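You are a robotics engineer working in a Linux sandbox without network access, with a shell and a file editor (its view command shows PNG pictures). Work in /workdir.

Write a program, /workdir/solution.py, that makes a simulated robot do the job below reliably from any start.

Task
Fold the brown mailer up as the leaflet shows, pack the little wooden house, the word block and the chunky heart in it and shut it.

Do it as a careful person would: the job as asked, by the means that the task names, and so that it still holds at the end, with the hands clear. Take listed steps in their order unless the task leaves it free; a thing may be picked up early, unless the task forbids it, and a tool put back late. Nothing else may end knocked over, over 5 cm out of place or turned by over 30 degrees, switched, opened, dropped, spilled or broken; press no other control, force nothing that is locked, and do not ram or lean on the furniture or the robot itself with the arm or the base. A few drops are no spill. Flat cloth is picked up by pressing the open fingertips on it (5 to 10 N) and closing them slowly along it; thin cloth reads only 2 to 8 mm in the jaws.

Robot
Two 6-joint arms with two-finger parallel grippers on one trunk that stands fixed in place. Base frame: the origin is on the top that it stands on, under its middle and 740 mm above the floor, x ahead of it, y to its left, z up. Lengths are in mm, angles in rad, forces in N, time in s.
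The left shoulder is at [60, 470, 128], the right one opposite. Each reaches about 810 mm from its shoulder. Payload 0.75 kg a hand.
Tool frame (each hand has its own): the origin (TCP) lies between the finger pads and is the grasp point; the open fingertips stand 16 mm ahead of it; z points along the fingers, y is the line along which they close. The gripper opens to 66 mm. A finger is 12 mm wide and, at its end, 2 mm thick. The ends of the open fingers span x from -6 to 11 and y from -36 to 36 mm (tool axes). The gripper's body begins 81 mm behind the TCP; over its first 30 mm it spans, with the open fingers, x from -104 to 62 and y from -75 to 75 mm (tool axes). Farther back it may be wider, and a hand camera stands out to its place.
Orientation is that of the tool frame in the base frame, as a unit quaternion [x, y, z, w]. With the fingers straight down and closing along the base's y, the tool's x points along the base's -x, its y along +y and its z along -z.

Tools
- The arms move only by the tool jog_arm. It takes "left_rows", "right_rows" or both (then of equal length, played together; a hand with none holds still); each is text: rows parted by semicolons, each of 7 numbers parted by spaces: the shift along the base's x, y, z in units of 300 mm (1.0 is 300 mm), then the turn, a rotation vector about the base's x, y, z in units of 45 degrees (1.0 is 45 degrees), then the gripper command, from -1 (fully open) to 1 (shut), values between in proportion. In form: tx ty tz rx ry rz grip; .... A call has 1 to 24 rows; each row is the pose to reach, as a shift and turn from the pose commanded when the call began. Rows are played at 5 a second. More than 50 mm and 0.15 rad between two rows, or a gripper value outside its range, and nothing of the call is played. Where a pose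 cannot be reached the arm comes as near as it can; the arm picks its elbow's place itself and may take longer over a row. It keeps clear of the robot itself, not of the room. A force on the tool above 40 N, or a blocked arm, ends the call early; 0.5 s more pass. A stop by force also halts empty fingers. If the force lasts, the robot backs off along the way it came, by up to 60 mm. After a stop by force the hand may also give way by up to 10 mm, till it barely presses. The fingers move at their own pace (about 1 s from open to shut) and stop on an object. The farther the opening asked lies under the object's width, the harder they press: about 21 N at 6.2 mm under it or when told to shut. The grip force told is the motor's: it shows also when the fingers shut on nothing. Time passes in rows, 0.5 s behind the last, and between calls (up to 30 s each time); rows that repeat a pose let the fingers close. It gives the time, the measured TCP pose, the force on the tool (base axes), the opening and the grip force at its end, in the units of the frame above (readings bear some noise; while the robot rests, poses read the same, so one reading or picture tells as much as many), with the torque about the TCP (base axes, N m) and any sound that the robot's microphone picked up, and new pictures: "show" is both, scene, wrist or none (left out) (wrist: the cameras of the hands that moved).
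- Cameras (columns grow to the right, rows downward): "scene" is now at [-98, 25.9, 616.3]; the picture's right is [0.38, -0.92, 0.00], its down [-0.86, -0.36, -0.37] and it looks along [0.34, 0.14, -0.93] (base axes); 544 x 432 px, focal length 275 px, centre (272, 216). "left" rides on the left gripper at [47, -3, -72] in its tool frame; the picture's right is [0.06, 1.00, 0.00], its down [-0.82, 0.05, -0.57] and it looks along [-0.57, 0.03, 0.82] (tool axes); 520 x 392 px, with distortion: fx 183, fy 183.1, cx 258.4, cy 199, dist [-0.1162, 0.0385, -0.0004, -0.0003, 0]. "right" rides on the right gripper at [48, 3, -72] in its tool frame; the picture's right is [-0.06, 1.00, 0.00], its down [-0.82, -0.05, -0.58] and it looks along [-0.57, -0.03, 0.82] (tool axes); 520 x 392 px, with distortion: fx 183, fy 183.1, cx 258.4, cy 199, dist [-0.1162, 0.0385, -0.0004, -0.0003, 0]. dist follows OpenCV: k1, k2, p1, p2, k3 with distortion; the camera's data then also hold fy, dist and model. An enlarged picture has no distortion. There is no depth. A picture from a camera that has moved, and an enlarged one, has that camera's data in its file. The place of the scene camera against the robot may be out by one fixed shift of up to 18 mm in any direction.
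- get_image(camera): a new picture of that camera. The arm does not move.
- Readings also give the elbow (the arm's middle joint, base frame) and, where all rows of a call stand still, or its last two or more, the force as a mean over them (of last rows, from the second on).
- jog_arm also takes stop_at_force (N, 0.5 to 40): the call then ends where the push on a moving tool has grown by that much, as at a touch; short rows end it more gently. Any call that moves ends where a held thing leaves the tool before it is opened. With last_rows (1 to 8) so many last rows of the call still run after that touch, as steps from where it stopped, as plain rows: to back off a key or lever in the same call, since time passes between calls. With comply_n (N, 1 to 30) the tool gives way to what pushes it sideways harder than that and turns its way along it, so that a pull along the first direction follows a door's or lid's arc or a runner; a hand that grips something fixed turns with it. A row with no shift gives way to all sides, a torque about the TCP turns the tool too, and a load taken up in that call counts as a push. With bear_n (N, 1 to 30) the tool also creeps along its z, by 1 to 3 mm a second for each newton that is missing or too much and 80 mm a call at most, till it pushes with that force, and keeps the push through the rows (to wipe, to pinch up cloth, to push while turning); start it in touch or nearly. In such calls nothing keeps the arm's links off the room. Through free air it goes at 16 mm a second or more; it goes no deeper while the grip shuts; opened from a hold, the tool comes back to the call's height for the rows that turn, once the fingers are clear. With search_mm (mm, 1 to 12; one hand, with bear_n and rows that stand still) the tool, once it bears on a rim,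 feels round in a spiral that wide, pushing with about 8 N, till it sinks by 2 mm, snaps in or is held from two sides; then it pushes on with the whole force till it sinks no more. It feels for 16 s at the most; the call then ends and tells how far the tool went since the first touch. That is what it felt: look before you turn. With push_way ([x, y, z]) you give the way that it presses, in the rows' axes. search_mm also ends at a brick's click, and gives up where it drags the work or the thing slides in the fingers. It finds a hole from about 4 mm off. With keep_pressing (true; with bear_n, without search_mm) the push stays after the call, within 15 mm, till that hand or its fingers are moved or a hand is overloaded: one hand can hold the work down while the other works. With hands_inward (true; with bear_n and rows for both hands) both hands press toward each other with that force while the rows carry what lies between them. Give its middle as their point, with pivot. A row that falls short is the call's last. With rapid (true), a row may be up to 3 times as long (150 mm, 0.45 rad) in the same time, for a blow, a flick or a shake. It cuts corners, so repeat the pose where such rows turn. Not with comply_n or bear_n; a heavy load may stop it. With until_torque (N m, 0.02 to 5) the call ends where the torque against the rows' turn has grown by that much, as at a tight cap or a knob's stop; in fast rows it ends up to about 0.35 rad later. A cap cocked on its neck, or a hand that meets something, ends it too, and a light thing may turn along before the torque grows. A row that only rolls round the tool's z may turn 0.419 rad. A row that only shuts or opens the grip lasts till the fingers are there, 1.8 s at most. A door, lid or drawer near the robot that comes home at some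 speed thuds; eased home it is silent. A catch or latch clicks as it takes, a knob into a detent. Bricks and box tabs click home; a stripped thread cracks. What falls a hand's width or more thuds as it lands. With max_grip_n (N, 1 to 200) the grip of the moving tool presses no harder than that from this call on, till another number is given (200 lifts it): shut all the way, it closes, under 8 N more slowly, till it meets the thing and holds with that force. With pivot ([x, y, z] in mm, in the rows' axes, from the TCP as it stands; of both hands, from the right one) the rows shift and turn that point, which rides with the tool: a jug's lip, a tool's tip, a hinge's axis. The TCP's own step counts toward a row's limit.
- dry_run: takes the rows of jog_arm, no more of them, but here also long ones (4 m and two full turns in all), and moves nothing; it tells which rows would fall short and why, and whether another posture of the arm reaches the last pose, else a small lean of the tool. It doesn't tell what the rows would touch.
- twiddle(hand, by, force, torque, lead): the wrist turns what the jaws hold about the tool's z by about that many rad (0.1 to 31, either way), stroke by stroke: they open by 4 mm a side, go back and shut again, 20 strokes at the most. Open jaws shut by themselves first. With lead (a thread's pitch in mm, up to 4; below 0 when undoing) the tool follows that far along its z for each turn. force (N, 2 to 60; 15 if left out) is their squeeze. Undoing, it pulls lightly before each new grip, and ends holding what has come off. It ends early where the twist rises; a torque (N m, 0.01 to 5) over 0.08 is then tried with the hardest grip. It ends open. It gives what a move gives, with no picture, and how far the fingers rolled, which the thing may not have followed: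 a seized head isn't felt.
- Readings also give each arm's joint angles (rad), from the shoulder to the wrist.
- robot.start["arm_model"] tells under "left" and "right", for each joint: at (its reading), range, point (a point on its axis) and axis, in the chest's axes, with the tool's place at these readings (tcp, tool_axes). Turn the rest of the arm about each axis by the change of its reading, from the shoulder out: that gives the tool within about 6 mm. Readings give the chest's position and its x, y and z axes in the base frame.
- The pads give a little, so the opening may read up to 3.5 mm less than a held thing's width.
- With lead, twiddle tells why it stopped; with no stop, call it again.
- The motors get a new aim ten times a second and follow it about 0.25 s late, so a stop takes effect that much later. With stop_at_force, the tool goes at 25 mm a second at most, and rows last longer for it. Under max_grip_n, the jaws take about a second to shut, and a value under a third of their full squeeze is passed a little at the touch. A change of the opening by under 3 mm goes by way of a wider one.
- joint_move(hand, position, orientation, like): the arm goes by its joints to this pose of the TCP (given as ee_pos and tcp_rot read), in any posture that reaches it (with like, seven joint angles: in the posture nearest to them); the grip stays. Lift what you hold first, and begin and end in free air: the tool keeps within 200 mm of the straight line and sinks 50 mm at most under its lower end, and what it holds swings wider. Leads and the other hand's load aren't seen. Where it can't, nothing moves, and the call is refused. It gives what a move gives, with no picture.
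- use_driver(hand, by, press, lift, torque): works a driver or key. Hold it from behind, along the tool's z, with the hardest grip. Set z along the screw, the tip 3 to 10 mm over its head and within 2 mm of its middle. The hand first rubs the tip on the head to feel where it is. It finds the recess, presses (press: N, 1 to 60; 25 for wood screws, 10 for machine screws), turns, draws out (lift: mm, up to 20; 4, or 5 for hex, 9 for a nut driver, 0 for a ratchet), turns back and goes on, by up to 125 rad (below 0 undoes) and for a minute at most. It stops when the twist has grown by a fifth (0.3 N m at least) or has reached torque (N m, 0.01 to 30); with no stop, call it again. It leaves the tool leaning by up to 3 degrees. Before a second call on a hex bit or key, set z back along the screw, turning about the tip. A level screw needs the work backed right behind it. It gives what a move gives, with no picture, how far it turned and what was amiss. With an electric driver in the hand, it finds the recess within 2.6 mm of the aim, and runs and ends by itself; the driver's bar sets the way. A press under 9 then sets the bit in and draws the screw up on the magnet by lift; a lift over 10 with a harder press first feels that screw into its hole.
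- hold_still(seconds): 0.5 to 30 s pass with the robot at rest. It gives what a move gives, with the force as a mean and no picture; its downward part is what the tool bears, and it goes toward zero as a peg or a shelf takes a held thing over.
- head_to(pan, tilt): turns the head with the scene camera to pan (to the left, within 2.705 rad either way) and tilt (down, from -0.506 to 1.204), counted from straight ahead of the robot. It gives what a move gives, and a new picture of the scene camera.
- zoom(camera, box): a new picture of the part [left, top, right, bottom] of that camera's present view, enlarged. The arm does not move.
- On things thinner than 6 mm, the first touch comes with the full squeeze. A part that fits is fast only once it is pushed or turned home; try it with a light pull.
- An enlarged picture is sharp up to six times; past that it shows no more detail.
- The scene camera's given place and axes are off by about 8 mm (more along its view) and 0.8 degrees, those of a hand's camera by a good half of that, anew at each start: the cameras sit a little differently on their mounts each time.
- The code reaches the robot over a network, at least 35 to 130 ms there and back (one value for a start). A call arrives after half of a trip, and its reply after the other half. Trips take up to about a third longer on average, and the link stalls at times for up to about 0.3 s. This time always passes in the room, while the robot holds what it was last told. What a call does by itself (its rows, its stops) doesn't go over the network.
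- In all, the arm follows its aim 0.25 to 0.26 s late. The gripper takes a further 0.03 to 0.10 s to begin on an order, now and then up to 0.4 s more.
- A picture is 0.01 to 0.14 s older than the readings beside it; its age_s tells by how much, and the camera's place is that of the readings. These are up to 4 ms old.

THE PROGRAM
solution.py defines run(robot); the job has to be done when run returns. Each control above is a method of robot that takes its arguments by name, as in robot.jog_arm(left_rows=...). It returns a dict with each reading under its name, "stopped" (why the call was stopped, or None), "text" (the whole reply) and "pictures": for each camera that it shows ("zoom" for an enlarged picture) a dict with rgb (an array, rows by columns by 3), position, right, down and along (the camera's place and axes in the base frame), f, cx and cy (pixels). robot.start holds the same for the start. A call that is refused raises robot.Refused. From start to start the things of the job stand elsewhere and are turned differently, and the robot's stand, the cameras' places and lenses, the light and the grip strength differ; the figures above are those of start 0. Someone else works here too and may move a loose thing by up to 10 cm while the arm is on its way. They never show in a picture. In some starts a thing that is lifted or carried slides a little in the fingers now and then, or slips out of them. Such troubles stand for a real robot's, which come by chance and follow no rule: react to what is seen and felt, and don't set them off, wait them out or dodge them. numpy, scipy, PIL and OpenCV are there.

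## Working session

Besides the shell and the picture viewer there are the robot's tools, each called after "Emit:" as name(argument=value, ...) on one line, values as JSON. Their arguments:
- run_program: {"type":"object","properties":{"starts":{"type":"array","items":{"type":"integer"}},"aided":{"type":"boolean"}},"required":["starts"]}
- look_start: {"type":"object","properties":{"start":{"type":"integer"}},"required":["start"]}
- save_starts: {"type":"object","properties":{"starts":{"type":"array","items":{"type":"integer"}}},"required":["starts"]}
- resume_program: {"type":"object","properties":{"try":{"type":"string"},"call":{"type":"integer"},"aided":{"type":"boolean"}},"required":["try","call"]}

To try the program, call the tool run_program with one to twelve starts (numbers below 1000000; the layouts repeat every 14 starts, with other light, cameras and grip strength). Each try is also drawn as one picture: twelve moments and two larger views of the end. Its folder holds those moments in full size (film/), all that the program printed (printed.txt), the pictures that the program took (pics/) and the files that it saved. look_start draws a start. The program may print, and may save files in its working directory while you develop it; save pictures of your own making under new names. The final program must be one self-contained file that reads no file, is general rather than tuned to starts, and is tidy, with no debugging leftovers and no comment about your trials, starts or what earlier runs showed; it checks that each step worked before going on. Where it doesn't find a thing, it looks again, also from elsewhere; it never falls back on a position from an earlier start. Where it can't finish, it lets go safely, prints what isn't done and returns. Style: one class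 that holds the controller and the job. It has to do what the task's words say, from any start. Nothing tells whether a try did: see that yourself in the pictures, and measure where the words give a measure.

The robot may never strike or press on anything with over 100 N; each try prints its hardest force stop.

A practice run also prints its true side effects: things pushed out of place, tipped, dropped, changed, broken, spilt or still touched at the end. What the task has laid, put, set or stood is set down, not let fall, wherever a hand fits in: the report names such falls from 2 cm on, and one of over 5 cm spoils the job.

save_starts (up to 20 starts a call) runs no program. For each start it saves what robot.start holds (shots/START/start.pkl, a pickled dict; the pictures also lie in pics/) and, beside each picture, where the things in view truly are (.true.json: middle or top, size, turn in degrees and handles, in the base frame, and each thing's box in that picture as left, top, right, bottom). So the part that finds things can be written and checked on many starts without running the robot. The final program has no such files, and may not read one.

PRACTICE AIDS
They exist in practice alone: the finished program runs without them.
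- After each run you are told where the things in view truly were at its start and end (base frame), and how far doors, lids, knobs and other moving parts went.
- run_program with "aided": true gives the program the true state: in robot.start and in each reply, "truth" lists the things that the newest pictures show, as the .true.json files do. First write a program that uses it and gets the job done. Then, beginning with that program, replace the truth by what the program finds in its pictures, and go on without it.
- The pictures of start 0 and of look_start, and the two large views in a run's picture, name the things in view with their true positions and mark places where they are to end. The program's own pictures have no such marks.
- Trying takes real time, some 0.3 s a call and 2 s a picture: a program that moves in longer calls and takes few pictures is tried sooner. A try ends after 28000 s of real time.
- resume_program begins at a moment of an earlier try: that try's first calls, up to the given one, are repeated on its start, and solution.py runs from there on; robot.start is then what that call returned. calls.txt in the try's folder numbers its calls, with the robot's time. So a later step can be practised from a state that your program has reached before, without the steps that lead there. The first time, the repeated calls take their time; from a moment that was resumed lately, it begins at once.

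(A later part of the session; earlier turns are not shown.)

```bash
cd /workdir && cat src/p2c.py src/p4.py src/p6.py
```

```text
    # The table and the things on it

    def survey(self, camera):
        """Finds the tray and the floor beyond the table. The leaflet stands behind the flat blank."""
        grain = 4
        rgb, points = self.from_above(camera, (150, 0), 560, grain)
        flat = apply(np.linalg.inv(self.place), points)
        beside = np.min([outside(panel['figure'], flat) for panel in PANELS.values()], 0)
        lit = (rgb.sum(2) > 120) & (beside > 8)
        colour = np.log(cv2.GaussianBlur(rgb, (3, 3), 0) + 5)
        colour -= np.median(colour[lit & (beside < 40)], 0)
        figures = []
        for mix, least, area in (((-0.6, 1, -0.4), 0.07, 12000), ((1, 0, -1), 0.2, 40000)):
            mask = cv2.morphologyEx((lit & (colour @ mix > least)).astype(np.uint8), cv2.MORPH_OPEN, np.ones((3, 3)))
            _, labels, stats, _ = cv2.connectedComponentsWithStats(mask)
            large = np.flatnonzero(stats[1:, cv2.CC_STAT_AREA] * grain ** 2 > area) + 1
            figures.append(points[np.isin(labels, large)][:, :2])
        green, floor = figures
        if not len(green):
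            raise Failed('the tray was not found')
        self.tray_middle = vec(*green.mean(0), TRAY_FLOOR + THING_HEIGHT)
        self.tray = convex(cv2.boxPoints(cv2.minAreaRect(np.float32(green))))
        self.void = convex(floor if len(floor) else [(2000, 0), (2100, 0), (2100, 100)])
        self.leaflet = np.linalg.inv(self.place @ rigid((0, 280, 0)))

    def leaflet_gap(self, points):
        """How far points are from the leaflet, which leans back."""
        x, y, z = apply(self.leaflet, points).T
        return np.max([0.5 * z - 0.86 * y, np.abs(x) - 250, z - 280], 0)

    def ground(self, point):
        """The height of what a thing rests on at this point."""
        if outside(PANELS['floor']['figure'], apply(np.linalg.inv(self.place), point)) < 0:
            return CARD
        return TRAY_FLOOR if outside(self.tray, point) < 0 else 0

    def in_sight(self, camera, points):
        """Which points of a level grid the mailer does not hide from a camera."""
        eye, origin, seen = camera['position'], points[0, 0], np.ones(points.shape[:2], np.float32)
        for name, frame in self.frames().items():
            corners = apply(frame, np.insert(PANELS[name]['outline'], 2, 0, 1))
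            if corners[:, 2].max() > origin[2]:
                heights = np.clip(corners[:, 2:], origin[2], eye[2] - 20)
                shadow = eye[:2] + (corners[:, :2] - eye[:2]) * (eye[2] - origin[2]) / (eye[2] - heights)
                cv2.fillPoly(seen, [((shadow - origin[:2]) / (points[1, 0, 0] - origin[0]))[:, ::-1].astype(np.int32)], 0)
        return seen

    def match_thing(self, camera, name, middle, reach, grain, yaws):
        """How well a thing's shape, with the sides that face the camera, fits a picture at best, and the pose of its top there."""
        thing, half = THINGS[name], round(50 / grain)
        rgb, points = self.from_above(camera, middle, reach + half * grain, grain, middle[2])
        image = np.maximum(np.log(rgb + 20) @ thing['colour'], 0).astype(np.float32)
        image = cv2.morphologyEx(image, cv2.MORPH_CLOSE, np.ones((2 * round(2 / grain) + 1,) * 2))
        image -= image.mean()
        seen = self.in_sight(camera, points)
        ring = cv2.getStructuringElement(cv2.MORPH_ELLIPSE, (2 * round(6 / grain) + 1,) * 2)
        sight = camera['position'] - middle
        foot = sight[:2] * THING_HEIGHT / (sight[2] + THING_HEIGHT)
        layers = [(thing['outline'], foot * depth, thing['sides']) for depth in (1, 0.7, 0.35)]
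        layers += [(thing['outline'], 0, 1), *((mark, 0, 0) for mark in thing['marks'])]
        best = (-1, None)
        for yaw in yaws:
            shape = np.zeros((2 * half + 1,) * 2, np.uint8)
            for outline, shift, value in layers:
                corners = ((outline @ rigid(rotvec=UP * yaw)[:2, :2].T + shift) / grain + half)[:, ::-1]
                cv2.fillPoly(shape, [(corners * 16).round().astype(np.int32)], 255 * value, cv2.LINE_AA, 4)
            near = cv2.dilate((shape > 0).astype(np.float32), ring)
            near, shape = near / near.sum(), shape / np.float32(255)
            share, a, aa, b, bb, ab = (cv2.matchTemplate(seen * image ** i, near * shape ** k, cv2.TM_CCORR) + 1e-6
                                       for i, k in ((0, 0), (1, 0), (2, 0), (0, 1), (0, 2), (1, 1)))
            spread = np.abs((aa - a * a / share + 0.05 ** 2) * (bb - b * b / share)) + 1e-6
            _, score, _, (column, row) = cv2.minMaxLoc((ab - a * b / share) * np.sqrt(np.clip(share * 1.25, 0, 1) / spread))
            if score > best[0]:
                best = (score, rigid(points[row + half, column + half], UP * yaw))
        return best

    def locate(self, shot, name, middle, reach, held=False):
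        """How well a picture shows a thing within reach of a point, and the pose of its top."""
        camera = self.corrected(shot)
        _, pose = self.match_thing(camera, name, middle, reach, 2, np.radians(np.arange(0, 360, 10)))
        if not held:
            pose[2, 3] = self.ground(pose[:3, 3]) + THING_HEIGHT
        return self.match_thing(camera, name, pose[:3, 3], 6, 0.6, heading(pose) + np.radians(np.arange(-10, 11, 2)))

    # The lid

    def crease_tuck(self, hand, angle=111):
        """Pinches a corner of the tuck flap and turns it over, with the lid held upright by it."""
        side, helper = self.side_of(hand), self.other(hand)
        lid, now = self.angles['lid'], self.angles['tuck']
        paths = []
        for slant, lean in ((50, 0), (62, 0), (50, -15), (62, -15), (40, -20)):
            pointing = -vec(side * math.sin(math.radians(slant)), math.cos(math.radians(slant)), 0)
            grasp = tool(vec(side * 47, 235, CARD / 2), pointing, UP)
            poses = [self.frames({'lid': a, 'tuck': b})['tuck'] @ grasp for a, b in np.linspace((lid, now), (lean, angle), 9)]
            paths.append([poses[0] @ rigid((0, 0, -50))] + poses)
        self.hold_side(helper)
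        path = self.easiest(hand, *paths)
        self.take_hold(hand, path)
        self.move(hand, path[2:], step=6, free=False)
        self.dwell()
        self.move(hand, path[-2:5:-1], step=6, free=False)
        self.angles['tuck'] = 62
        self.let_go(hand)
        self.release_side(helper)

    def fold_wing(self, hand, angle=155):
        """One finger sweeps a wing round, the other backs the lid."""
        side, helper = self.side_of(hand), self.other(hand)
        name, frame = ('wing', side), self.frames()['lid']
        now, inward = self.angles[name], frame[:3, 2]
        arc = [(now, 34, 24), *((a, np.interp(a, (20, 70), (34, 37)), 1) for a in np.linspace(now, angle, 12))]
        tips = [self.on_panel(name, a, reach, 163, off) for a, reach, off in arc]
        openings = [max(0, (tip - frame[:3, 3]) @ inward + np.interp(a, (100, 130), (5, 0))) for tip, (a, _, _) in zip(tips, arc)]
        ways = [frame[:3, :3] @ vec(-side * math.cos(pitch), -math.sin(pitch), 0) for pitch in np.radians((15, 28, 40))]
        path = self.easiest(hand, *([tool(tip - inward * opening / 2, way, inward) for tip, opening in zip(tips, openings)]
                                    for way in ways), angles={name: 90})
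        self.hold_side(helper)
        self.arrive(hand, path, openings[0])
        self.work(hand, path[1:], openings[1:])
        self.dwell()
        back = [i for i, (a, _, _) in enumerate(arc) if a > 75][-2::-1]
        self.work(hand, [path[i] for i in back], [openings[i] for i in back])
        self.move(hand, shifted(self.goal(hand), self.way(side * 25, 0, 0)), free=False)
        self.angles[name] = 92
        self.leave(hand)
        self.release_side(helper)

    @staticmethod
    def touching(point, inward, way, closing):
        """The pose in which the nearest corner of the shut fingertips meets a face at this point."""
        pose = tool(point, way, closing)
        return shifted(pose, -inward * (np.abs(inward @ pose[:3, :2]) @ (5, 2)))

    def hold_side(self, hand, along=15, force=24, beside=None):
        """Presses on the top of a side wall, clear of the lid."""
        side = self.side_of(hand)
        paths = [[tool(self.at(side * 86, along, 68), self.lean(side, yaw, 40), UP)] for yaw in (20, 0, -20, -35)]
        self.arrive(hand, self.easiest(hand, *paths, beside=beside), 0)
        self.press(hand, force, 8, self.way(-side * force / 8, 0, 0))

    def release_side(self, hand):
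        self.bear({hand: np.zeros(3)})
        self.move(hand, shifted(self.goal(hand), self.way(self.side_of(hand) * 15, 0, 20)), free=False)
        self.leave(hand)

    def press_lid(self, hand):
        """A fingertip presses the lid home, with its flaps already inside."""
        side, now = self.side_of(hand), self.angles['lid']
        stages = [(now, 22), *((a, 0) for a in np.linspace(now, 181 - self.angles[BACK_WALL], 3))]
        frames = [self.frames({'lid': lid})['lid'] @ rigid((-side * 30, 192, -off)) for lid, off in stages]
        paths = [[self.touching(frame[:3, 3], frame[:3, 2], way, np.cross(frame[:3, 2], way) if across else frame[:3, 2]) for frame in frames]
                 for way in (self.lean(side, 0, 62), self.lean(side, 10, 70), self.lean(side, -10, 50)) for across in (True, False)]
        path = self.easiest(hand, *paths, angles=[{'lid': lid} for lid, _ in stages])
        self.arrive(hand, path, 0)
        self.move(hand, path[1:], step=4, free=False)
        self.bear({hand: -UP * 8})
        self.dwell()
        self.move(hand, shifted(self.goal(hand), UP * 30), free=False)
        self.angles.update({'lid': 180 - self.angles[BACK_WALL], 'tuck': 90})
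        self.leave(hand)

    def tuck_in(self, hand):
        """One finger brings the lid down, while the other turns the tuck flap in behind the front wall."""
        side, helper, slant = self.side_of(hand), self.other(hand), self.angles[BACK_WALL] - 90
        lid, tuck = self.angles['lid'] + slant, self.angles['tuck']
        stages = [*((a, tuck, 32, 44) for a in np.linspace(lid, max(lid, 34), 4)), (38, 85, 34, 45), (42, 100, 35, 45),
                  (47, 113, 35, 45), (54, 114, 35, 45), (61, 112, 35, 45), (68, 108, 30, 45), (74, 102, 21, 45), (80, 92, 11, 45)]
        shapes = [{'lid': lid - slant, 'tuck': tuck} for lid, tuck, _, _ in stages]
        pairs = [(apply(frames['tuck'], (-side * 35, 210.8 + ahead, 0)), apply(frames['lid'], (-side * 35, 210.8 - behind, 0)))
                 for frames, (_, _, ahead, behind) in zip(map(self.frames, shapes), stages)]
        openings = [min(JAW, np.linalg.norm(front - rear)) for front, rear in pairs]
        paths = []
        for leans in ((40, 20), (50, 35), (30, 5), (55, 50)):
            path = []
            for (front, rear), lean in zip(pairs, np.radians(np.linspace(*leans, len(pairs)))):
                way = unit(np.cross(self.way(1, 0, 0), front - rear)) * math.cos(lean) - self.way(side, 0, 0) * math.sin(lean)
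                path.append(tool((front + rear) / 2 - way * 5 * math.tan(lean), way, front - rear))
            paths.append([path[0] @ rigid((0, 0, -40))] + path)
        self.hold_side(helper, 10)
        path = self.easiest(hand, *paths, angles=shapes[:1] + shapes)
        self.arrive(hand, path, JAW)
        for pose, opening in zip(path[1:], openings):
            self.move(hand, pose, step=4, openings=[opening])
            self.settle(hand, 2)
        self.move(hand, shifted(self.goal(hand), UP * 30), free=False, openings=[JAW])
        self.angles.update({'lid': 80, 'tuck': 97})
        self.leave(hand)
        self.release_side(helper)

    # The job

    def withdraw(self):
        """Frees the hands from whatever they were at, the last to come first, and parks them."""
        for hand in self.busy[::-1]:
            for tried in range(4):
                if hand in self.busy:
                    if tried:
                        self.trail[hand] = [(self.goal(hand) @ rigid((0, 0, -30)), self.opening[hand])]
                    with contextlib.suppress(Failed):
                        (self.let_go if hand in self.pinch else self.retrace)(hand)

    def attempt(self, step, *arguments):
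        try:
            step(*arguments)
        except Failed as reason:
            print(f'{step.__name__} broke off: {reason}')
            self.withdraw()

    def leans_out(self, wall, step):
        """Whether a wall has yet to be pushed over. Once it has stood upright, a pinch sets it so again."""
        return self.angles[wall] < 70 or self.highest[wall] < 87 - 3 * self.tries[step]

    def box_steps(self):
        """What is left of the box, in the leaflet's order: the step, the hands for its tries, and how far it may bend creases."""
        angles, (near, far) = self.angles, self.hands_from_tray()
        either = (far, far, near, far, near)
        eared = {end: max(angles['ear', side, end] for side in SIDES) > 30 for end in (FRONT, BACK)}
        closer = sorted(HANDS, key=lambda hand: np.linalg.norm(self.at(0, -200, 0) - self.model[hand]['point'][1]))
        if angles[FRONT_WALL] < 8 and (self.tries['bend_front'] > 1 or not list(self.edge_places())):
            yield self.scoop_front, (closer[0], *closer) * 4, {FRONT_WALL: 28}
        if self.leans_out(FRONT_WALL, 'bend_front') and not eared[FRONT]:
            yield self.bend_front, (closer[0], *closer) * 2, {FRONT_WALL: 112}
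        if angles[BACK_WALL] < 47:
            yield self.raise_back, either, {BACK_WALL: 112}
        if self.leans_out(BACK_WALL, 'bend_back') and not eared[BACK]:
            yield self.bend_back, either, {BACK_WALL: 112}
        for end, fold in ((BACK, self.fold_back_ear), (FRONT, self.fold_front_ear)):
            for hand in (near, far):
                side = self.side_of(hand)
                if angles['ear', side, end] < 68 and angles['outer', side] < 35:
                    yield fold, (hand,) * 5, {}
        for hand in (near, far):
            side = self.side_of(hand)
            if angles['outer', side] < 35:
                yield self.raise_side, (hand,) * 5, {('outer', side): 90}
            elif not self.locked(side) or side in self.seated - self.latched and self.tries['lock_side', hand] < 4:
                yield self.lock_side, (hand,) * 6, {('outer', side): 90}
            elif side not in self.seated | self.latched:
                yield self.seat_side, (hand,) * 6, {('outer', side): 90}

    def lid_steps(self):
        """What is left of shutting the lid."""
        angles, (near, far) = self.angles, self.hands_from_tray()
        either = (far, far, near, far, near)
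        shut = angles['lid'] + angles[BACK_WALL] - 90
        if shut < 65:
            if angles['tuck'] < 48:
                yield self.crease_tuck, either, {'lid': 100, 'tuck': 125}
            for hand in (far, near):
                if angles['wing', self.side_of(hand)] < 83:
                    yield self.fold_wing, (hand,) * 4, {('wing', self.side_of(hand)): 115}
            yield self.tuck_in, either, {'lid': 100, 'tuck': 125}
        elif shut < 87 or not self.tries['press_lid']:
            yield self.press_lid, either, {'lid': 100}

    def rehearse(self, place, step, *arguments):
        """How hard a step would be with the mailer at a place. A copy of the controller goes through it without the robot."""
        double = copy.deepcopy(self, {id(self.robot): None})
        double.place, double.hardest = place, 2 - self.mast_gap(place) / 15
        double.follow = double.send = double.dwell = double.park = double.leave = lambda *_: None
        double.joints, double.route = double.wanted.get, lambda hand, near: near
        with contextlib.suppress(Failed):
            getattr(double, step.__name__)(*arguments)
        return double.hardest

    def ablest(self, place, step, hands, *arguments):
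        """The first of the hands for which a step is easy, or else the one for which it is least hard, and how hard it is."""
        costs = {}
        for hand in dict.fromkeys(hands):
            if min(costs.values(), default=np.inf) > EASY:
                costs[hand] = self.rehearse(place, step, hand, *arguments)
        return min(costs.items(), key=lambda choice: choice[1])

    def stations(self):
        """Places at which the mailer might be worked on, the likeliest first."""
        usual, seen = self.usual_place(), []
        offsets = itertools.product((0, 30, -50, -100), range(-120, 121, 40), (0, 20, -20))
        if self.angles[FRONT_WALL] < 60:
            usual = vec(*self.place[:2, 3], math.degrees(heading(self.place)))
            offsets = itertools.product((0, 35, -35, -70), range(-80, 81, 40), (0,))
            seen.append(self.place)
            yield from (self.place, *self.edge_places())
        for offset in sorted(offsets, key=lambda offset: np.linalg.norm(np.divide(offset, (60, 50, 12)))):
            place = self.good_place(usual + offset)
            for choice in (self.place, place) if self.apart(self.place, place) < 28 else (place,):
                if all(self.apart(choice, other) > 15 for other in seen):
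                    seen.append(choice)
                    yield choice

    def arrange(self, step, hands, places):
        """What to do for a step: the step itself with one of the hands, or first a move to a place where it is easier."""
        best, least = (step, hands[0]), np.inf
        move = self.drag_blank if self.angles[FRONT_WALL] < 60 else self.move_mailer
        for rank, place in enumerate(places):
            hand, cost = self.ablest(place, step, hands)
            choice = (step, hand)
            if place is not self.place and cost < least:
                hand, effort = self.ablest(self.place, move, self.hands_from_tray()[::-1], place)
                choice, cost = (move, hand, place), max(cost, effort - 0.3)
            if cost + rank / 100 < least:
                best, least = choice, cost + rank / 100
            if least < EASY + rank / 100:
                break
        return best

    def work_through(self, steps):
        """Does the first step that is left and looks at what came of it, until none is left."""
        moves = 0
        while (task := next(steps(), None)):
            step, hands, changed = task
            key = step.__name__ if len(set(hands)) > 1 else (step.__name__, hands[0])
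            before = (self.place, dict(self.angles))
            if self.tries[key] == len(hands):
                raise Failed(f'{step.__name__} did not succeed')
            places = itertools.islice(self.stations(), 30) if moves < 4 and self.angles['lid'] < 20 else [self.place]
            action = self.arrange(step, hands[self.tries[key]:], places)
            self.attempt(*action)
            if action[0] == step:
                self.tries[key] += 1
                moves = 0
            else:
                moves, changed = moves + 1, {FRONT_WALL: 112} if self.angles[FRONT_WALL] > 60 else {}
            self.look(changed, before)
            self.highest |= self.angles

    def run(self):
        stages = {'find the mailer': self.calibrate, 'find the tray': lambda: self.survey(self.corrected(('scene', self.view, self.view))),
                  'fold the box': lambda: self.work_through(self.box_steps), 'pack the things': self.pack_things,
                  'shut the lid': lambda: self.work_through(self.lid_steps)}
        for done, stage in enumerate(stages.values()):
            try:
                stage()
            except (Failed, self.robot.Refused) as reason:
                self.withdraw()
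                print(f'Stopped, as {reason}. Not done: {", ".join(list(stages)[done:])}.')
                return
        doubt = '' if len(self.latched) == len(SIDES) else ' Not sure to be done: a side wall was not heard to latch.'
        print('The mailer is folded, packed and shut.' + doubt)
```

```bash
cd /workdir && sed -n 1,290p src/p3.py
```

```text
    # Moves that the folds are made of

    def side_of(self, hand):
        """The side of the mailer that faces this hand's arm."""
        return HANDS[hand] if self.place[1, 0] > 0 else -HANDS[hand]

    def hands_from_tray(self):
        """The hand on the tray's side, and the other one."""
        return sorted(HANDS, key=lambda hand: -HANDS[hand] * self.tray_middle[1])

    @staticmethod
    def other(hand):
        return next(h for h in HANDS if h != hand)

    def gaps(self, hand, poses, angles=None, beside=None, opening=None):
        """For each pose, the least gap between the hand's body and all that it might strike.

        The other hand is where it was sent, or on the path given as beside. With an opening, the fingers count too.
        """
        boxes = list(HAND_BOXES)
        for near, far, wide, thick in ((0, 25, 8, 6), (25, 50, 15, 14), (50, 97, 24, 28)) if opening is not None else ():
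            boxes += [((-wide, wide), sorted((way * opening / 2, way * (opening / 2 + thick))), (-far, -near)) for way in SIDES]
        middles, halves = np.mean(boxes, 2), np.diff(boxes)[..., 0] / 2
        corners = (middles[:, None] + halves[:, None] * list(itertools.product(SIDES, repeat=3))).reshape(-1, 3)
        body = np.concatenate([apply(pose, corners) for pose in poses])
        gaps = [body[:, 2], self.leaflet_gap(body), np.maximum(outside(self.tray, body), body[:, 2] - TRAY_TOP)]
        for name, frame in self.frames(angles).items():
            local = apply(np.linalg.inv(frame), body)
            gaps.append(np.hypot(np.maximum(outside(PANELS[name]['figure'], local), 0), local[:, 2] - CARD / 2) - CARD / 2)
        gaps = np.min(gaps, 0).reshape(len(poses), -1).min(1)
        others = [apply(pose, HAND_RIM) for pose in beside or [self.goal(self.other(hand))]]
        points = np.vstack([self.folded(CARD_PANEL, CARD_POINT, angles), *others])
        for i, pose in enumerate(poses):
            local = apply(np.linalg.inv(pose), points)
            beyond = np.abs(local[np.abs(local - (-20, 0, -110)).max(1) < 160, None] - middles) - halves
            signed = np.linalg.norm(np.maximum(beyond, 0), axis=2) + np.minimum(beyond.max(2), 0)
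            gaps[i] = min(gaps[i], signed.min(initial=50) - CARD / 2)
        return gaps

    def clearance(self, hand, path, angles=None, beside=None):
        """The least gap along a path. A list of angles tells the mailer's shape at each pose."""
        if isinstance(angles, list):
            return min(self.clearance(hand, [pose], shape, beside) for pose, shape in zip(path, angles))
        poses = [pose for ends in zip(path, path[1:]) for pose in steps_between(*ends, 1 + int(distance(*ends) / 12))]
        return self.gaps(hand, path[:1] + poses, angles, beside).min()

    def easiest(self, hand, *paths, angles=None, beside=None, either_finger=True, until=None):
        """The first of the paths that is easy and clear enough, with either finger in the lead.

        A hand that takes the mailer along has to clear it only until then, for so many poses.
        """
        options = [[pose @ turn(UP, half) for pose in path] for path in paths for half in (0, np.pi)[:1 + either_finger]]
        costs = []
        for option in options:
            gap = self.clearance(hand, option[:until], angles, beside)
            cost = max(1 - gap / 25, 1 - gap / 8 if gap < 0 else 0)
            costs.append(max(cost, self.posture(hand, option)[0]) if cost < min(costs, default=2) else cost)
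            if len(costs) % 2 == 0 and min(costs) < 0.6:
                break
        best = int(np.argmin(costs))
        self.demand(costs[best], f'the {hand} hand cannot reach its work')
        return options[best]

    def demand(self, cost, trouble):
        """Notes how hard a move is, and refuses one that is too hard."""
        self.hardest = max(self.hardest, cost)
        if cost > 1.8:
            raise Failed(trouble)

    def route(self, hand, near):
        """Between joint angles at the work and the parking place: those at which to turn from straight to swinging."""
        side, start = self.side_of(hand), self.forward(hand, near)[0]
        shifts = [UP * max(10, 130 - start[2, 3]), UP * 20 - start[:3, 2] * 110, *(self.way(side * x, y, z) for x, y, z in (
            (40, -40, 100), (110, 0, 90), (130, -50, 60), (130, 60, 70), (190, 0, 60), (60, -70, 130), (0, 0, 190)))]
        choices = []
        for shift in shifts:
            straight = [shifted(start, shift * t) for t in np.linspace(0, 1, 9)]
            q = near
            for pose in straight:
                q = self.inverse(hand, pose, q)
            poses = straight + [self.forward(hand, joints)[0] for joints in np.linspace(q, self.relay(hand, q), 24)]
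            leeway = [max(0, 30 - 0.5 * np.linalg.norm(pose[:3, 3] - start[:3, 3])) for pose in poses]
            gap = (self.gaps(hand, poses, opening=self.opening[hand]) + leeway).min()
            choices.append((max(self.strain(hand, straight, near) ** 2, 1 - gap / 40), q))
            if choices[-1][0] < 0.5:
                break
        return min(choices, key=lambda choice: choice[0])[1]

    def arrive(self, hand, path, opening):
        """Brings a hand from free air to the start of a path."""
        self.opening[hand] = opening
        self.busy.append(hand)
        try:
            self.swing_to(hand, self.route(hand, self.posture(hand, path)[1]))
            self.move(hand, path[0])
            self.settle(hand)
        finally:
            self.trail[hand] = []
        self.trail[hand].append((path[0], opening))

    def leave(self, hand):
        """Takes a hand from its work and parks it."""
        q = self.route(hand, self.wanted[hand] + self.offset[hand])
        self.trail[hand] = []
        self.move(hand, self.forward(hand, q)[0], free=False)
        self.park(hand)

    def retrace(self, hand):
        """Takes a hand back the way that it came, and parks it."""
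        trail, self.trail[hand] = self.trail[hand], []
        if trail:
            reached = np.argmin([distance(pose, self.goal(hand)) for pose, _ in trail])
            poses, openings = zip(*trail[max(reached - 1, 0)::-1])
            self.move(hand, list(poses), step=12, free=False, openings=openings)
        self.leave(hand)

    def press(self, hand, force, gap, sideways=0):
        """Lowers a hand across a small gap and has it bear on what is beneath."""
        self.move(hand, shifted(self.goal(hand), -UP * (gap + 2)), step=3, free=False, push=-UP * 2)
        self.bear({hand: sideways - UP * force})

    def bear(self, pushes):
        """Makes hands that are in touch push with these forces."""
        aims = {}
        for hand, push in pushes.items():
            q = self.joints(hand)
            self.slack[hand] = np.clip(self.forward(hand, q)[1][:3].T @ push / JOINT_STIFFNESS / 0.004, -1, 1)
            aims[hand] = np.linspace(self.command(hand), self.command(hand, self.allow_for(hand, q, 0, push)), 4)[1:]
        self.follow(aims)

    def dwell(self, seconds=8):
        """Gives a crease the time to take its set."""
        self.reply = self.robot.hold_still(seconds=seconds)
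        self.listen()

    def lean(self, side, yaw, pitch):
        """A way for the fingers to point: from one side of the mailer, or round from its back by yaw, and down."""
        yaw, pitch = np.radians([yaw, pitch])
        return self.way(-side * math.cos(yaw) * math.cos(pitch), -math.sin(yaw) * math.cos(pitch), -math.sin(pitch))

    def leaning(self, point, side, yaw, pitch, roll):
        """The pose of a hand that leans so. Its fingers close along a level line, turned by roll."""
        way = self.lean(side, yaw, pitch)
        return tool(point, way, np.cross(UP, way)) @ turn(UP, side * math.radians(roll))

    def hold_down(self, hand, x, y, yaws=(5,), pitches=(58, 66, 75), force=13, **clear_of):
        """Presses the card on the table with the shut fingertips."""
        ways = [self.lean(self.side_of(hand), yaw, pitch) for yaw in yaws for pitch in pitches]
        paths = [[tool(self.at(x, y, z), way, closing) for z in (CARD + 8, 0)] for way in ways for closing in (UP, np.cross(UP, way))]
        self.arrive(hand, self.easiest(hand, *paths, **clear_of), 0)
        self.press(hand, force, 8)

    @staticmethod
    def lower_finger(points, pointing, openings):
        """The poses that lead the lower finger's end through these points."""
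        upward = unit(UP - pointing * pointing[2])
        return [tool(point + upward * opening / 2, pointing, upward)
                for point, opening in zip(points, np.broadcast_to(openings, len(points)))]

    def overbend(self, hand, name, angle):
        """Pushes on until the finger has truly got to where it was sent, and keeps the wall there."""
        inward, target = self.frames({name: angle})[name][:3, 2], self.goal(hand)
        for _ in range(6):
            short = between(self.pose(hand), target)[:3] @ inward
            if short < 1 or np.linalg.norm(self.force(hand)) > 28:
                break
            self.move(hand, shifted(self.goal(hand), inward * min(short, 7)), step=2, free=False)
        self.dwell()

    def overbend_angle(self, name, usual):
        """How far a wall is to be pushed: farther, if the usual angle has left it short of upright."""
        return usual + (3 if 70 < self.highest[name] < 85 else 0)

    def front_ways(self, hand):
        """Ways for the fingers to point at the front wall from outside."""
        return [self.lean(self.side_of(hand), yaw, pitch) for yaw in (-90, -65, -45) for pitch in (50, 58, 66)]

    def overhang(self, place, *alongs):
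        """How far the flat front wall stands out over the table's edge, at the least, at these points along it."""
        return -outside(self.void, apply(place, [(x, -109.7, 0) for x in alongs])).max()

    def edge_places(self):
        """The place nearby, if there is one, at which the front wall stands out over the table's edge and has room to rise."""
        normals, offsets = self.void
        outward = -vec(*normals[np.argmax(normals @ self.place[:2, 3] - offsets)], 0)
        shift = 32 - self.overhang(self.place, -33, 33)
        place = shifted(self.place, outward * shift)
        if shift < 220 and outward @ self.way(0, -1, 0) > 0.7 and min(self.mast_gap(place, a) for a in (20, 90, 147)) > 15:
            yield place

    def scoop_front(self, hand, push=11, opening=36):
        """Creases the flat front wall: a fingertip on the table bears on its cut edge and lifts it by friction."""
        helper, inward = self.other(hand), self.way(0, 1, 0)
        along = max(self.side_of(hand) * vec(22, 45, -22, -45), key=lambda x: min(20, -self.overhang(self.place, x)))
        self.demand(3 + self.overhang(self.place, along) / 10, 'there is no table in front of the mailer')
        arc = [(0, 64, -7), (0, 64, 2), *((a, 57.2, 0) for a in range(0, 41, 8))]
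        points = [self.on_panel(FRONT_WALL, angle, reach, along, off) for angle, reach, off in arc]
        path = self.easiest(hand, *(self.lower_finger(points, way, opening) for way in self.front_ways(hand)))
        self.hold_down(helper, along / 2, -12, yaws=(5, 20), beside=path)
        crease = self.on_panel(FRONT_WALL, 0, 0, along) + path[0][:3, 3] - points[0]
        self.arrive(hand, path, opening)
        self.move(hand, path[1], step=3, free=False, push=-UP * 3)
        self.move(hand, shifted(path[2], UP * (self.pose(hand)[2, 3] - path[2][2, 3])), step=3, free=False, push=inward * 2 - UP * 4)
        self.bear({hand: inward * push - UP * 2, helper: -inward * push / 2 - UP * 13})
        path = [shifted(pose, self.goal(hand)[:3, 3] - path[2][:3, 3]) for pose in path]
        self.move(hand, path[3:], step=3, free=False, push=lambda pose: push * unit(crease - pose[:3, 3]))
        self.dwell(2)
        self.move(hand, shifted(self.goal(hand), UP * 10 - inward * 30), step=8, free=False)
        self.leave(hand)
        self.leave(helper)
        self.angles[FRONT_WALL] = 15

    def bend_front(self, hand):
        """Gets a finger under the front wall, which is creased or overhangs, pushes it right over and lets it come back."""
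        side, helper, angle = self.side_of(hand), self.other(hand), self.overbend_angle(FRONT_WALL, 147)
        now = self.angles[FRONT_WALL]
        if now < 60:
            free = self.overhang(self.place, side * 17, side * 33) > 23
            self.demand(0 if free or now >= 8 else 2, 'no finger gets under the front wall')
            now = -5 if free else 10
        places = [(now, 67, 7), (now, 50, 5), *((a, 46, 0) for a in np.linspace(max(now, 40), angle, 8)),
                  *((a, 44, 0) for a in (130, 110, 90, 78)), (78, 50, 20)]
        points = [self.on_panel(FRONT_WALL, a, reach, side * 25, off) for a, reach, off in places]
        openings = [50] * 3 + [36] + [20] * 11
        path = self.easiest(hand, *(self.lower_finger(points, way, openings) for way in self.front_ways(hand)))
        self.hold_down(helper, 0, 26, yaws=(5, 20), beside=path)
        self.arrive(hand, path, openings[0])
        self.move(hand, path[1:10], step=7, free=False, openings=openings[1:10])
        self.overbend(hand, FRONT_WALL, angle)
        self.move(hand, path[10:], step=12, free=False)
        self.leave(hand)
        self.leave(helper)
        self.angles[FRONT_WALL] = 88

    def pinch_poses(self, side, x, lean, angle=93):
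        """The hand above the front wall, with the wall between its fingers, and with the wall set to an angle."""
        lean, now = math.radians(lean), self.angles[FRONT_WALL]
        pointing = vec(-side * math.sin(lean), math.cos(lean), 0)
        return [self.frames({FRONT_WALL: a})[FRONT_WALL] @ tool(vec(x, -52.5 - reach, CARD / 2), pointing, UP)
                for a, reach in ((now, 70), (now, 28), (angle, 28))]

    def take_hold(self, hand, path):
        self.arrive(hand, path, 40)
        self.move(hand, path[1], step=12)
        self.pinch[hand] = (36, 45)
        self.grip(hand, 0)

    def carrying(self, pose, places):
        """The poses of a hand that holds the mailer as it goes through these places."""
        return [place @ np.linalg.inv(self.place) @ pose for place in places]

    def let_go(self, hand):
        """Opens a pinch as wide, and draws the hand back as far, as was noted when it closed."""
        opening, length = self.pinch.pop(hand)
        self.grip(hand, opening)
        self.trail[hand] = [(self.goal(hand) @ rigid((0, 0, -length)), opening)]
        self.retrace(hand)

    def mast_gap(self, place, front=20):
        """How far from the mast the panels are that stand, with the front wall at least this high."""
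        rim = self.folded(EDGE_PANEL, EDGE_POINT, {FRONT_WALL: max(self.angles[FRONT_WALL], front)}, place)
        return np.linalg.norm(rim[rim[:, 2] > 8, :2], axis=1).min() - MAST_RADIUS

    def good_place(self, wish, passing=False):
        """The place nearest to a wished x, y and yaw at which the mailer has room to be worked on, or to pass."""
        rim = self.folded(EDGE_PANEL, EDGE_POINT, place=np.eye(4))
        support = [(0, 70, 0), *np.insert(PANELS['floor']['outline'], 2, 0, 1) * (0.5 if passing else 1)]
        bases = [model['point'][0, :2] for model in self.model.values()]

        def place(x):
            return rigid((x[0], x[1], 0), UP * math.radians(x[2]))

        def costs(x):
            points = apply(place(x), rim)
            room = vec(outside(self.void, apply(place(x), support)).min() - 5,
                       outside(self.tray, points[rim[:, 2] < 30]).min() - (18 if passing else 33),
                       self.leaflet_gap(points).min() - 5, cdist(points[:, :2], bases).min() - 115,
                       np.linalg.norm(apply(place(x), (0, -52, 0))) - 130, self.mast_gap(place(x)) - 25)
            return np.r_[(x - wish) / (20, 30, 0.01 if passing or self.angles[FRONT_WALL] < 60 else 10), np.minimum(room, 0) / 3]

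        return place(least_squares(costs, wish).x)

    def usual_place(self):
        return vec(215, -20 * np.sign(self.tray_middle[1]), -90)

    def drag_blank(self, hand, place):
        """Presses both open fingertips on the flat mailer and draws it to a place, without a turn."""
        ways = [(self.way(x * lean, y * lean, -1), self.way(y, x, 0)) for lean in (0, 0.4, -0.4) for x, y in ((1, 0), (0, 1))]
        grasps = [[tool(self.at(0, 20, z), way, closing) for z in (CARD + 8, CARD)] for way, closing in ways]
```

```bash
cd /workdir && sed -n 290,545p src/p3.py
```

```text
        grasps = [[tool(self.at(0, 20, z), way, closing) for z in (CARD + 8, CARD)] for way, closing in ways]
        path = self.easiest(hand, *(grasp + self.carrying(grasp[1], [place]) for grasp in grasps))
        self.arrive(hand, path, JAW)
        self.press(hand, 10, 8)
        self.move(hand, self.carrying(self.goal(hand), [place]), step=4, free=False, push=-UP * 10)
        self.place = place
        self.move(hand, shifted(self.goal(hand), UP * 20), free=False)
        self.leave(hand)

    def move_mailer(self, hand, place):
        """Draws the mailer by a wall to a place. In a wide turn the lid swings away from the tray."""
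        side, now, way = self.side_of(hand), heading(self.place), np.sign(self.tray_middle[1])
        change = way * ((way * (heading(place) - now) + 1.2) % (2 * np.pi) - 1.2)
        courses = [[place]]
        if abs(change) > 1.2:
            places = [self.good_place(np.r_[self.usual_place()[:2], math.degrees(now + change * t)], True) for t in np.arange(12) / 12]
            courses = [places + [place], places[:8]][:1 + (abs(change) > 2.4)]
        grasps = [self.pinch_poses(side, x, lean) for x, lean in ((0, 0), (0, 20), (side * 45, 10))]
        if self.locked(side):
            grasps.append([tool(self.at(side * 84, -8, z), self.lean(side, -90, 65), self.way(1, 0, 0)) for z in (75, 35, 35)])
        path = self.easiest(hand, *(grasp + self.carrying(grasp[2], course) for course in courses for grasp in grasps), until=3)
        self.take_hold(hand, path)
        try:
            self.move(hand, [shifted(pose, UP * 2) for pose in path[2:]] + path[-1:], step=10)
        finally:
            place = self.goal(hand) @ np.linalg.inv(path[2]) @ self.place
            self.place = rigid((*place[:2, 3], 0), UP * heading(place))
        self.let_go(hand)

    def tilted(self, side, angle, fulcrum):
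        """The mailer's place with one side raised."""
        return self.place @ turn(vec(0, -side, 0), math.radians(angle), vec(-side * fulcrum, 0, 0))

    def raise_back(self, hand):
        """Gets a finger under the back wall and swings it up. While it lies flat, the other hand tilts the mailer for that."""
        side, helper, now = self.side_of(hand), self.other(hand), self.angles[BACK_WALL]
        pointing, flat = self.lean(side, 0, 28), now < 25
        entry = [(0, 165, -14), (0, 74, -10)] if flat else [(now, 165, 10), (now, 74, 6)]
        path = []
        for angle, along, off in entry + [(a, 74, 0) for a in np.linspace(15 if flat else now, 110, 8)]:
            inward = self.frames({BACK_WALL: angle})[BACK_WALL][:3, 2]
            inward = unit(inward - pointing * (pointing @ inward))
            path.append(tool(self.on_panel(BACK_WALL, angle, 48, side * along, off) + inward * JAW / 2, pointing, inward))
        path = self.easiest(hand, path)
        if flat:
            grasps = [self.pinch_poses(-side, side * 20, lean) for lean in (25, 10)]
            grasp = self.easiest(helper, *(g + self.carrying(g[2], [self.tilted(side, 13, 130)]) for g in grasps))
            self.take_hold(helper, grasp)
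            self.move(helper, grasp[2:], step=6)
        self.arrive(hand, path, JAW)
        self.move(hand, path[1], step=10)
        if flat:
            self.move(helper, grasp[2], step=6)
            self.let_go(helper)
        self.hold_down(helper, 0, 4, yaws=(-90, -100, -70), pitches=(70, 74), force=17, angles={BACK_WALL: 94}, beside=path)
        self.move(hand, path[2:], step=8, free=False)
        self.dwell()
        self.move(hand, path[:4:-1] + [shifted(path[5], self.way(side * 100, 0, 30))], step=10, free=False)
        self.leave(hand)
        self.angles[BACK_WALL] = 54
        self.leave(helper)

    def bend_back(self, hand):
        """Pushes the back wall right over, while the other hand holds a side flap, clear of the lid."""
        side, helper, now = self.side_of(hand), self.other(hand), self.angles[BACK_WALL]
        angle = self.overbend_angle(BACK_WALL, 142)
        paths = []
        for yaw in (50, 42, 30):
            arc = [tool(self.on_panel(BACK_WALL, a, 45, -side * 52), self.lean(side, yaw, np.interp(a, (70, 130), (27, 55))), UP)
                   for a in np.linspace(max(now, 55), angle, 9)]
            paths.append([shifted(arc[0], self.way(*shift)) for shift in ((side * 170, 90, 5), (0, 90, 5))] + arc)
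        path = self.easiest(hand, *paths, angles={BACK_WALL: 135})
        self.hold_down(helper, -side * 134, -22, yaws=(0, -15), pitches=(46, 52, 58), force=20, angles={BACK_WALL: 120})
        self.arrive(hand, path, 0)
        self.move(hand, path[1])
        self.move(hand, path[2:], step=7, free=False)
        self.overbend(hand, BACK_WALL, angle)
        self.move(hand, path[:2:-1], step=12, free=False)
        self.move(hand, path[1::-1], free=False)
        self.leave(hand)
        self.leave(helper)
        self.angles[BACK_WALL] = 88

    def ear_point(self, name, angle, reach, height, off):
        """A point by an ear's outer face, with its wall all but upright."""
        wall = PANELS[name]['parent']
        point = PANELS[name]['crease'] + vec(name[1] * reach, wall[1] * (52.5 + height), -CARD / 2 - off)
        return apply(self.frames({wall: 88, name: angle})[name], point)

    def hold_back(self, hand, angle, force=4):
        """Pinches the lid from the side, across its wing, and sets the back wall upright with it."""
        name, side = ('wall', BACK), self.side_of(hand)
        frame = self.frames()['lid']
        upright = self.frames({name: angle})['lid'] @ np.linalg.inv(frame)
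        grasps = []
        for reach, x, pitch in ((20, 68, 15), (30, 72, 28)):
            pointing = frame[:3, :3] @ vec(-side * math.cos(math.radians(pitch)), -math.sin(math.radians(pitch)), 0)
            pose = tool(self.on_panel('lid', self.angles['lid'], reach, side * x, -CARD / 2), pointing, frame[:3, 2])
            grasps.append([shifted(pose, -pointing * 70), pose, upright @ pose])
        grasp = self.easiest(hand, *grasps, angles={('wing', side): 90})
        self.arrive(hand, grasp, 50)
        self.move(hand, grasp[1])
        self.pinch[hand] = (60, 75)
        self.move(hand, shifted(grasp[1], frame[:3, 2] * 2), step=3, openings=[0])
        self.grip(hand, 0)
        self.move(hand, grasp[2], step=4, free=False, push=-UP * force)
        self.angles[name] = angle

    def fold_back_ear(self, hand, angle=143):
        """Sweeps an ear inward with the shut fingertips, low down, so that its wall stays as it is."""
        side, helper = self.side_of(hand), self.other(hand)
        name = ('ear', side, BACK)
        now = self.angles[name]
        self.hold_back(helper, 89)
        arc = [(now, 22), *((a, 3) for a in np.linspace(now, angle, 10))]
        courses = (((28, -22, -37), (51, 38, 38), (16, -42, -7)), ((3, -54, -75), (36, 47, 55), (79, 147, 97)),
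                   ((17, -11, -55), (50, 40, 52), (-2, -20, -46)))
        paths = [[self.leaning(self.ear_point(name, a, 40, 18, off), side, *(np.interp(a, (10, 70, 140), part) for part in course))
                  for a, off in arc] for course in courses]
        path = self.easiest(hand, *paths, angles={name: 90, ('wing', side): 25})
        path = [shifted(path[0], self.way(side * 50, 0, 0))] + path
        self.arrive(hand, path, 0)
        self.move(hand, path[1])
        self.move(hand, path[2:], step=6, free=False)
        self.dwell()
        self.move(hand, path[:6:-1] + [shifted(path[7], self.way(side * 35, -10, 10))], step=10, free=False)
        self.leave(hand)
        self.let_go(helper)
        self.angles[name] = 85

    def hold_front(self, hand, x, angle, beside=None):
        """Pinches the front wall, sets it upright and presses it on the table."""
        grasp = self.easiest(hand, *(self.pinch_poses(self.side_of(hand), x, lean, angle) for lean in (30, 20, 40, 10)), beside=beside)
        self.take_hold(hand, grasp)
        self.move(hand, grasp[2], free=False)
        self.press(hand, 8, 0)
        self.angles[FRONT_WALL] = angle

    def fold_front_ear(self, hand, angle=143):
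        """Sweeps an ear inward with the shut fingertips while the other hand holds its wall."""
        side, helper = self.side_of(hand), self.other(hand)
        name = ('ear', side, FRONT)
        now = self.angles[name]
        self.hold_front(helper, -side * 30, 88)
        arc = [(now, 20), *((a, 5) for a in np.linspace(now, angle, 10))]
        points = [self.ear_point(name, a, 38, 30, off) for a, off in arc]
        ways = [self.lean(side, yaw, pitch) for yaw, pitch in ((0, 85), (-40, 82), (0, 75))]
        path = self.easiest(hand, *([tool(p, way, self.way(*closing)) for p in points] for way in ways for closing in ((1, 0, 0), (0, 1, 0))),
                            angles={name: 90})
        self.arrive(hand, path, 0)
        self.move(hand, path[1:], step=6, free=False)
        self.dwell()
        self.move(hand, path[:5:-1] + [shifted(path[6], self.way(side * 30, 0, 10))], step=10, free=False)
        self.leave(hand)
        self.let_go(helper)
        self.angles[name] = 85

    def flap_point(self, side, outer, roll, reach, along, off=0):
        """A point on the face of the inner wall that began underneath, with the side flap rolled up so far."""
        name = ('inner', side)
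        frame = self.frames({('outer', side): outer, ('top', side): roll / 2, name: roll / 2})[name]
        return apply(frame, PANELS[name]['crease'] + vec(side * reach, along, -CARD / 2 - off))

    def raise_side(self, hand):
        """One hand tilts the mailer, the other gets a finger under a side flap and curls it up."""
        side, helper = self.side_of(hand), self.other(hand)
        stages = ((22, 12), (35, 22), (50, 35), (65, 47), (80, 62), (90, 76), (90, 90))
        paths = []
        for yaw in (0, 20, 35, 50, -20):
            under = self.at(side * 190, 10, 16)
            points = [under + self.way(side * 40, 0, 0), under, *(self.flap_point(side, *stage, 34, -10) for stage in stages)]
            ways = [self.lean(side, *angles) for angles in np.linspace((yaw, 38), (-12, 55), 9)]
            paths.append([self.lower_finger([point], way, 45)[0] for point, way in zip(points, ways)])
        path = self.easiest(hand, *paths)
        tilted = self.tilted(side, 7.5, 92 if self.angles['outer', -side] > 45 else 130)
        grasps = [self.pinch_poses(-side, -side * x, lean, 91) for x, lean in ((30, 30), (30, 20), (30, 10), (15, 8), (40, -8))]
        grasp = self.easiest(helper, *(g + self.carrying(g[2], [tilted]) for g in grasps))
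        self.take_hold(helper, grasp)
        self.move(helper, grasp[2:], step=6)
        self.arrive(hand, path, 45)
        self.move(hand, path[1], step=10)
        self.move(helper, grasp[2], step=6)
        self.press(helper, 10, 0)
        self.move(hand, path[2:], step=8, free=False)
        self.dwell()
        self.move(hand, path[:3:-1] + [shifted(path[4], self.way(side * 25, 0, 0))], step=10, free=False)
        self.angles.update(flap(side, 54, 50))
        self.leave(hand)
        self.let_go(helper)

    def lock_side(self, hand):
        """One finger rolls the inner wall over and down, the other holds the outer wall up, and they pinch the two."""
        side, helper = self.side_of(hand), self.other(hand)
        outer, roll = self.angles['outer', side], self.angles['top', side] + self.angles['inner', side]
        pairs = []
        for angle, bend, off in ((outer, roll, 15), (outer, roll, 0), ((outer + 90) / 2, (roll + 70) / 2, 0)):
            upper = self.flap_point(side, angle, bend, 38, 0, off)
            pairs.append((upper + self.way(side * 39, 0, -36), upper))
        for bend, reach in ((70, 38), (90, 38), (110, 40), (125, 43), (140, 46), (156, 47), (180, 43)):
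            upper = self.flap_point(side, 90, bend, reach, 0)
            pairs.append((self.at(side * 93, 0, min(42, upper[2])), upper))
        if self.locked(side):
            pairs[:9] = [(self.at(side * 100, 0, z), self.at(side * 62, 0, z)) for z in np.linspace(80, 24, 9)]
        openings = [np.linalg.norm(upper - lower) for lower, upper in pairs]
        poses = [tool((lower + upper) / 2, np.cross(upper - lower, self.way(0, side, 0)), upper - lower) for lower, upper in pairs]
        paths = [[shifted(pose, self.way(0, along, 0), pose[:3, 1] * lean * np.sign(pose[:3, 0] @ self.way(0, 1, 0)))
                  for pose, lean in zip(poses, np.radians(np.interp(range(10), (3, 7), leans)))]
                 for along, leans in ((-10, (38, 10)), (-10, (50, 10)), (-10, (25, 10)), (4, (50, 35)), (4, (0, 35)))]
        path = self.easiest(hand, *paths, angles={**flap(side, 90, 180), BACK_WALL: 90})
        if self.angles[BACK_WALL] < min(86, self.angles[FRONT_WALL]):
            self.hold_back(helper, 91)
        else:
            self.hold_front(helper, -side * 45, 90, beside=path)
        self.arrive(hand, path, openings[0])
        self.locking = side
        self.seated.discard(side)
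        self.move(hand, path[1:4], step=4, free=False, openings=openings[1:4])
        self.work(hand, path[4:9], openings[4:9])
        for rise in (0, 3, 5):
            self.work(hand, [shifted(path[9], UP * rise)], [17])
            self.squeeze(hand, 5)
            if self.width(hand) < 10.5:
                break
        self.bear({hand: -UP * 9})
        self.squeeze(hand, 9.5)
        self.squeeze(hand, 14)
        self.angles.update(flap(side, 90, 180))
        self.retrace(hand)
        self.let_go(helper)

    def squeeze(self, hand, opening, start=None):
        """Moves the fingers slowly."""
        with contextlib.suppress(Failed):
            self.follow({hand: [self.command(hand, opening=width) for width in np.linspace(start or self.opening[hand], opening, 20)]})

    def seat_side(self, hand, force=20):
        """Presses the top of a side wall with the back of a finger, to drive its tabs home."""
        side = self.side_of(hand)
        paths = [[tool(self.at(side * 77, -8, 68), self.lean(side, yaw, pitch), UP)] for yaw, pitch in ((-30, 48), (0, 48), (20, 48), (-45, 48))]
        self.seated.add(side)
        self.arrive(hand, self.easiest(hand, *paths), 0)
        self.locking = side
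        self.press(hand, 8, 9)
        self.dwell(1)
        self.bear({hand: -UP * force})
        self.dwell(4)
        self.release_side(hand)

    def work(self, hand, path, openings):
        """Moves the hand and its fingers slowly, with a pause at each pose."""
        for pose, opening in zip(path, openings):
            self.move(hand, pose, step=4, free=False, openings=[opening])
```

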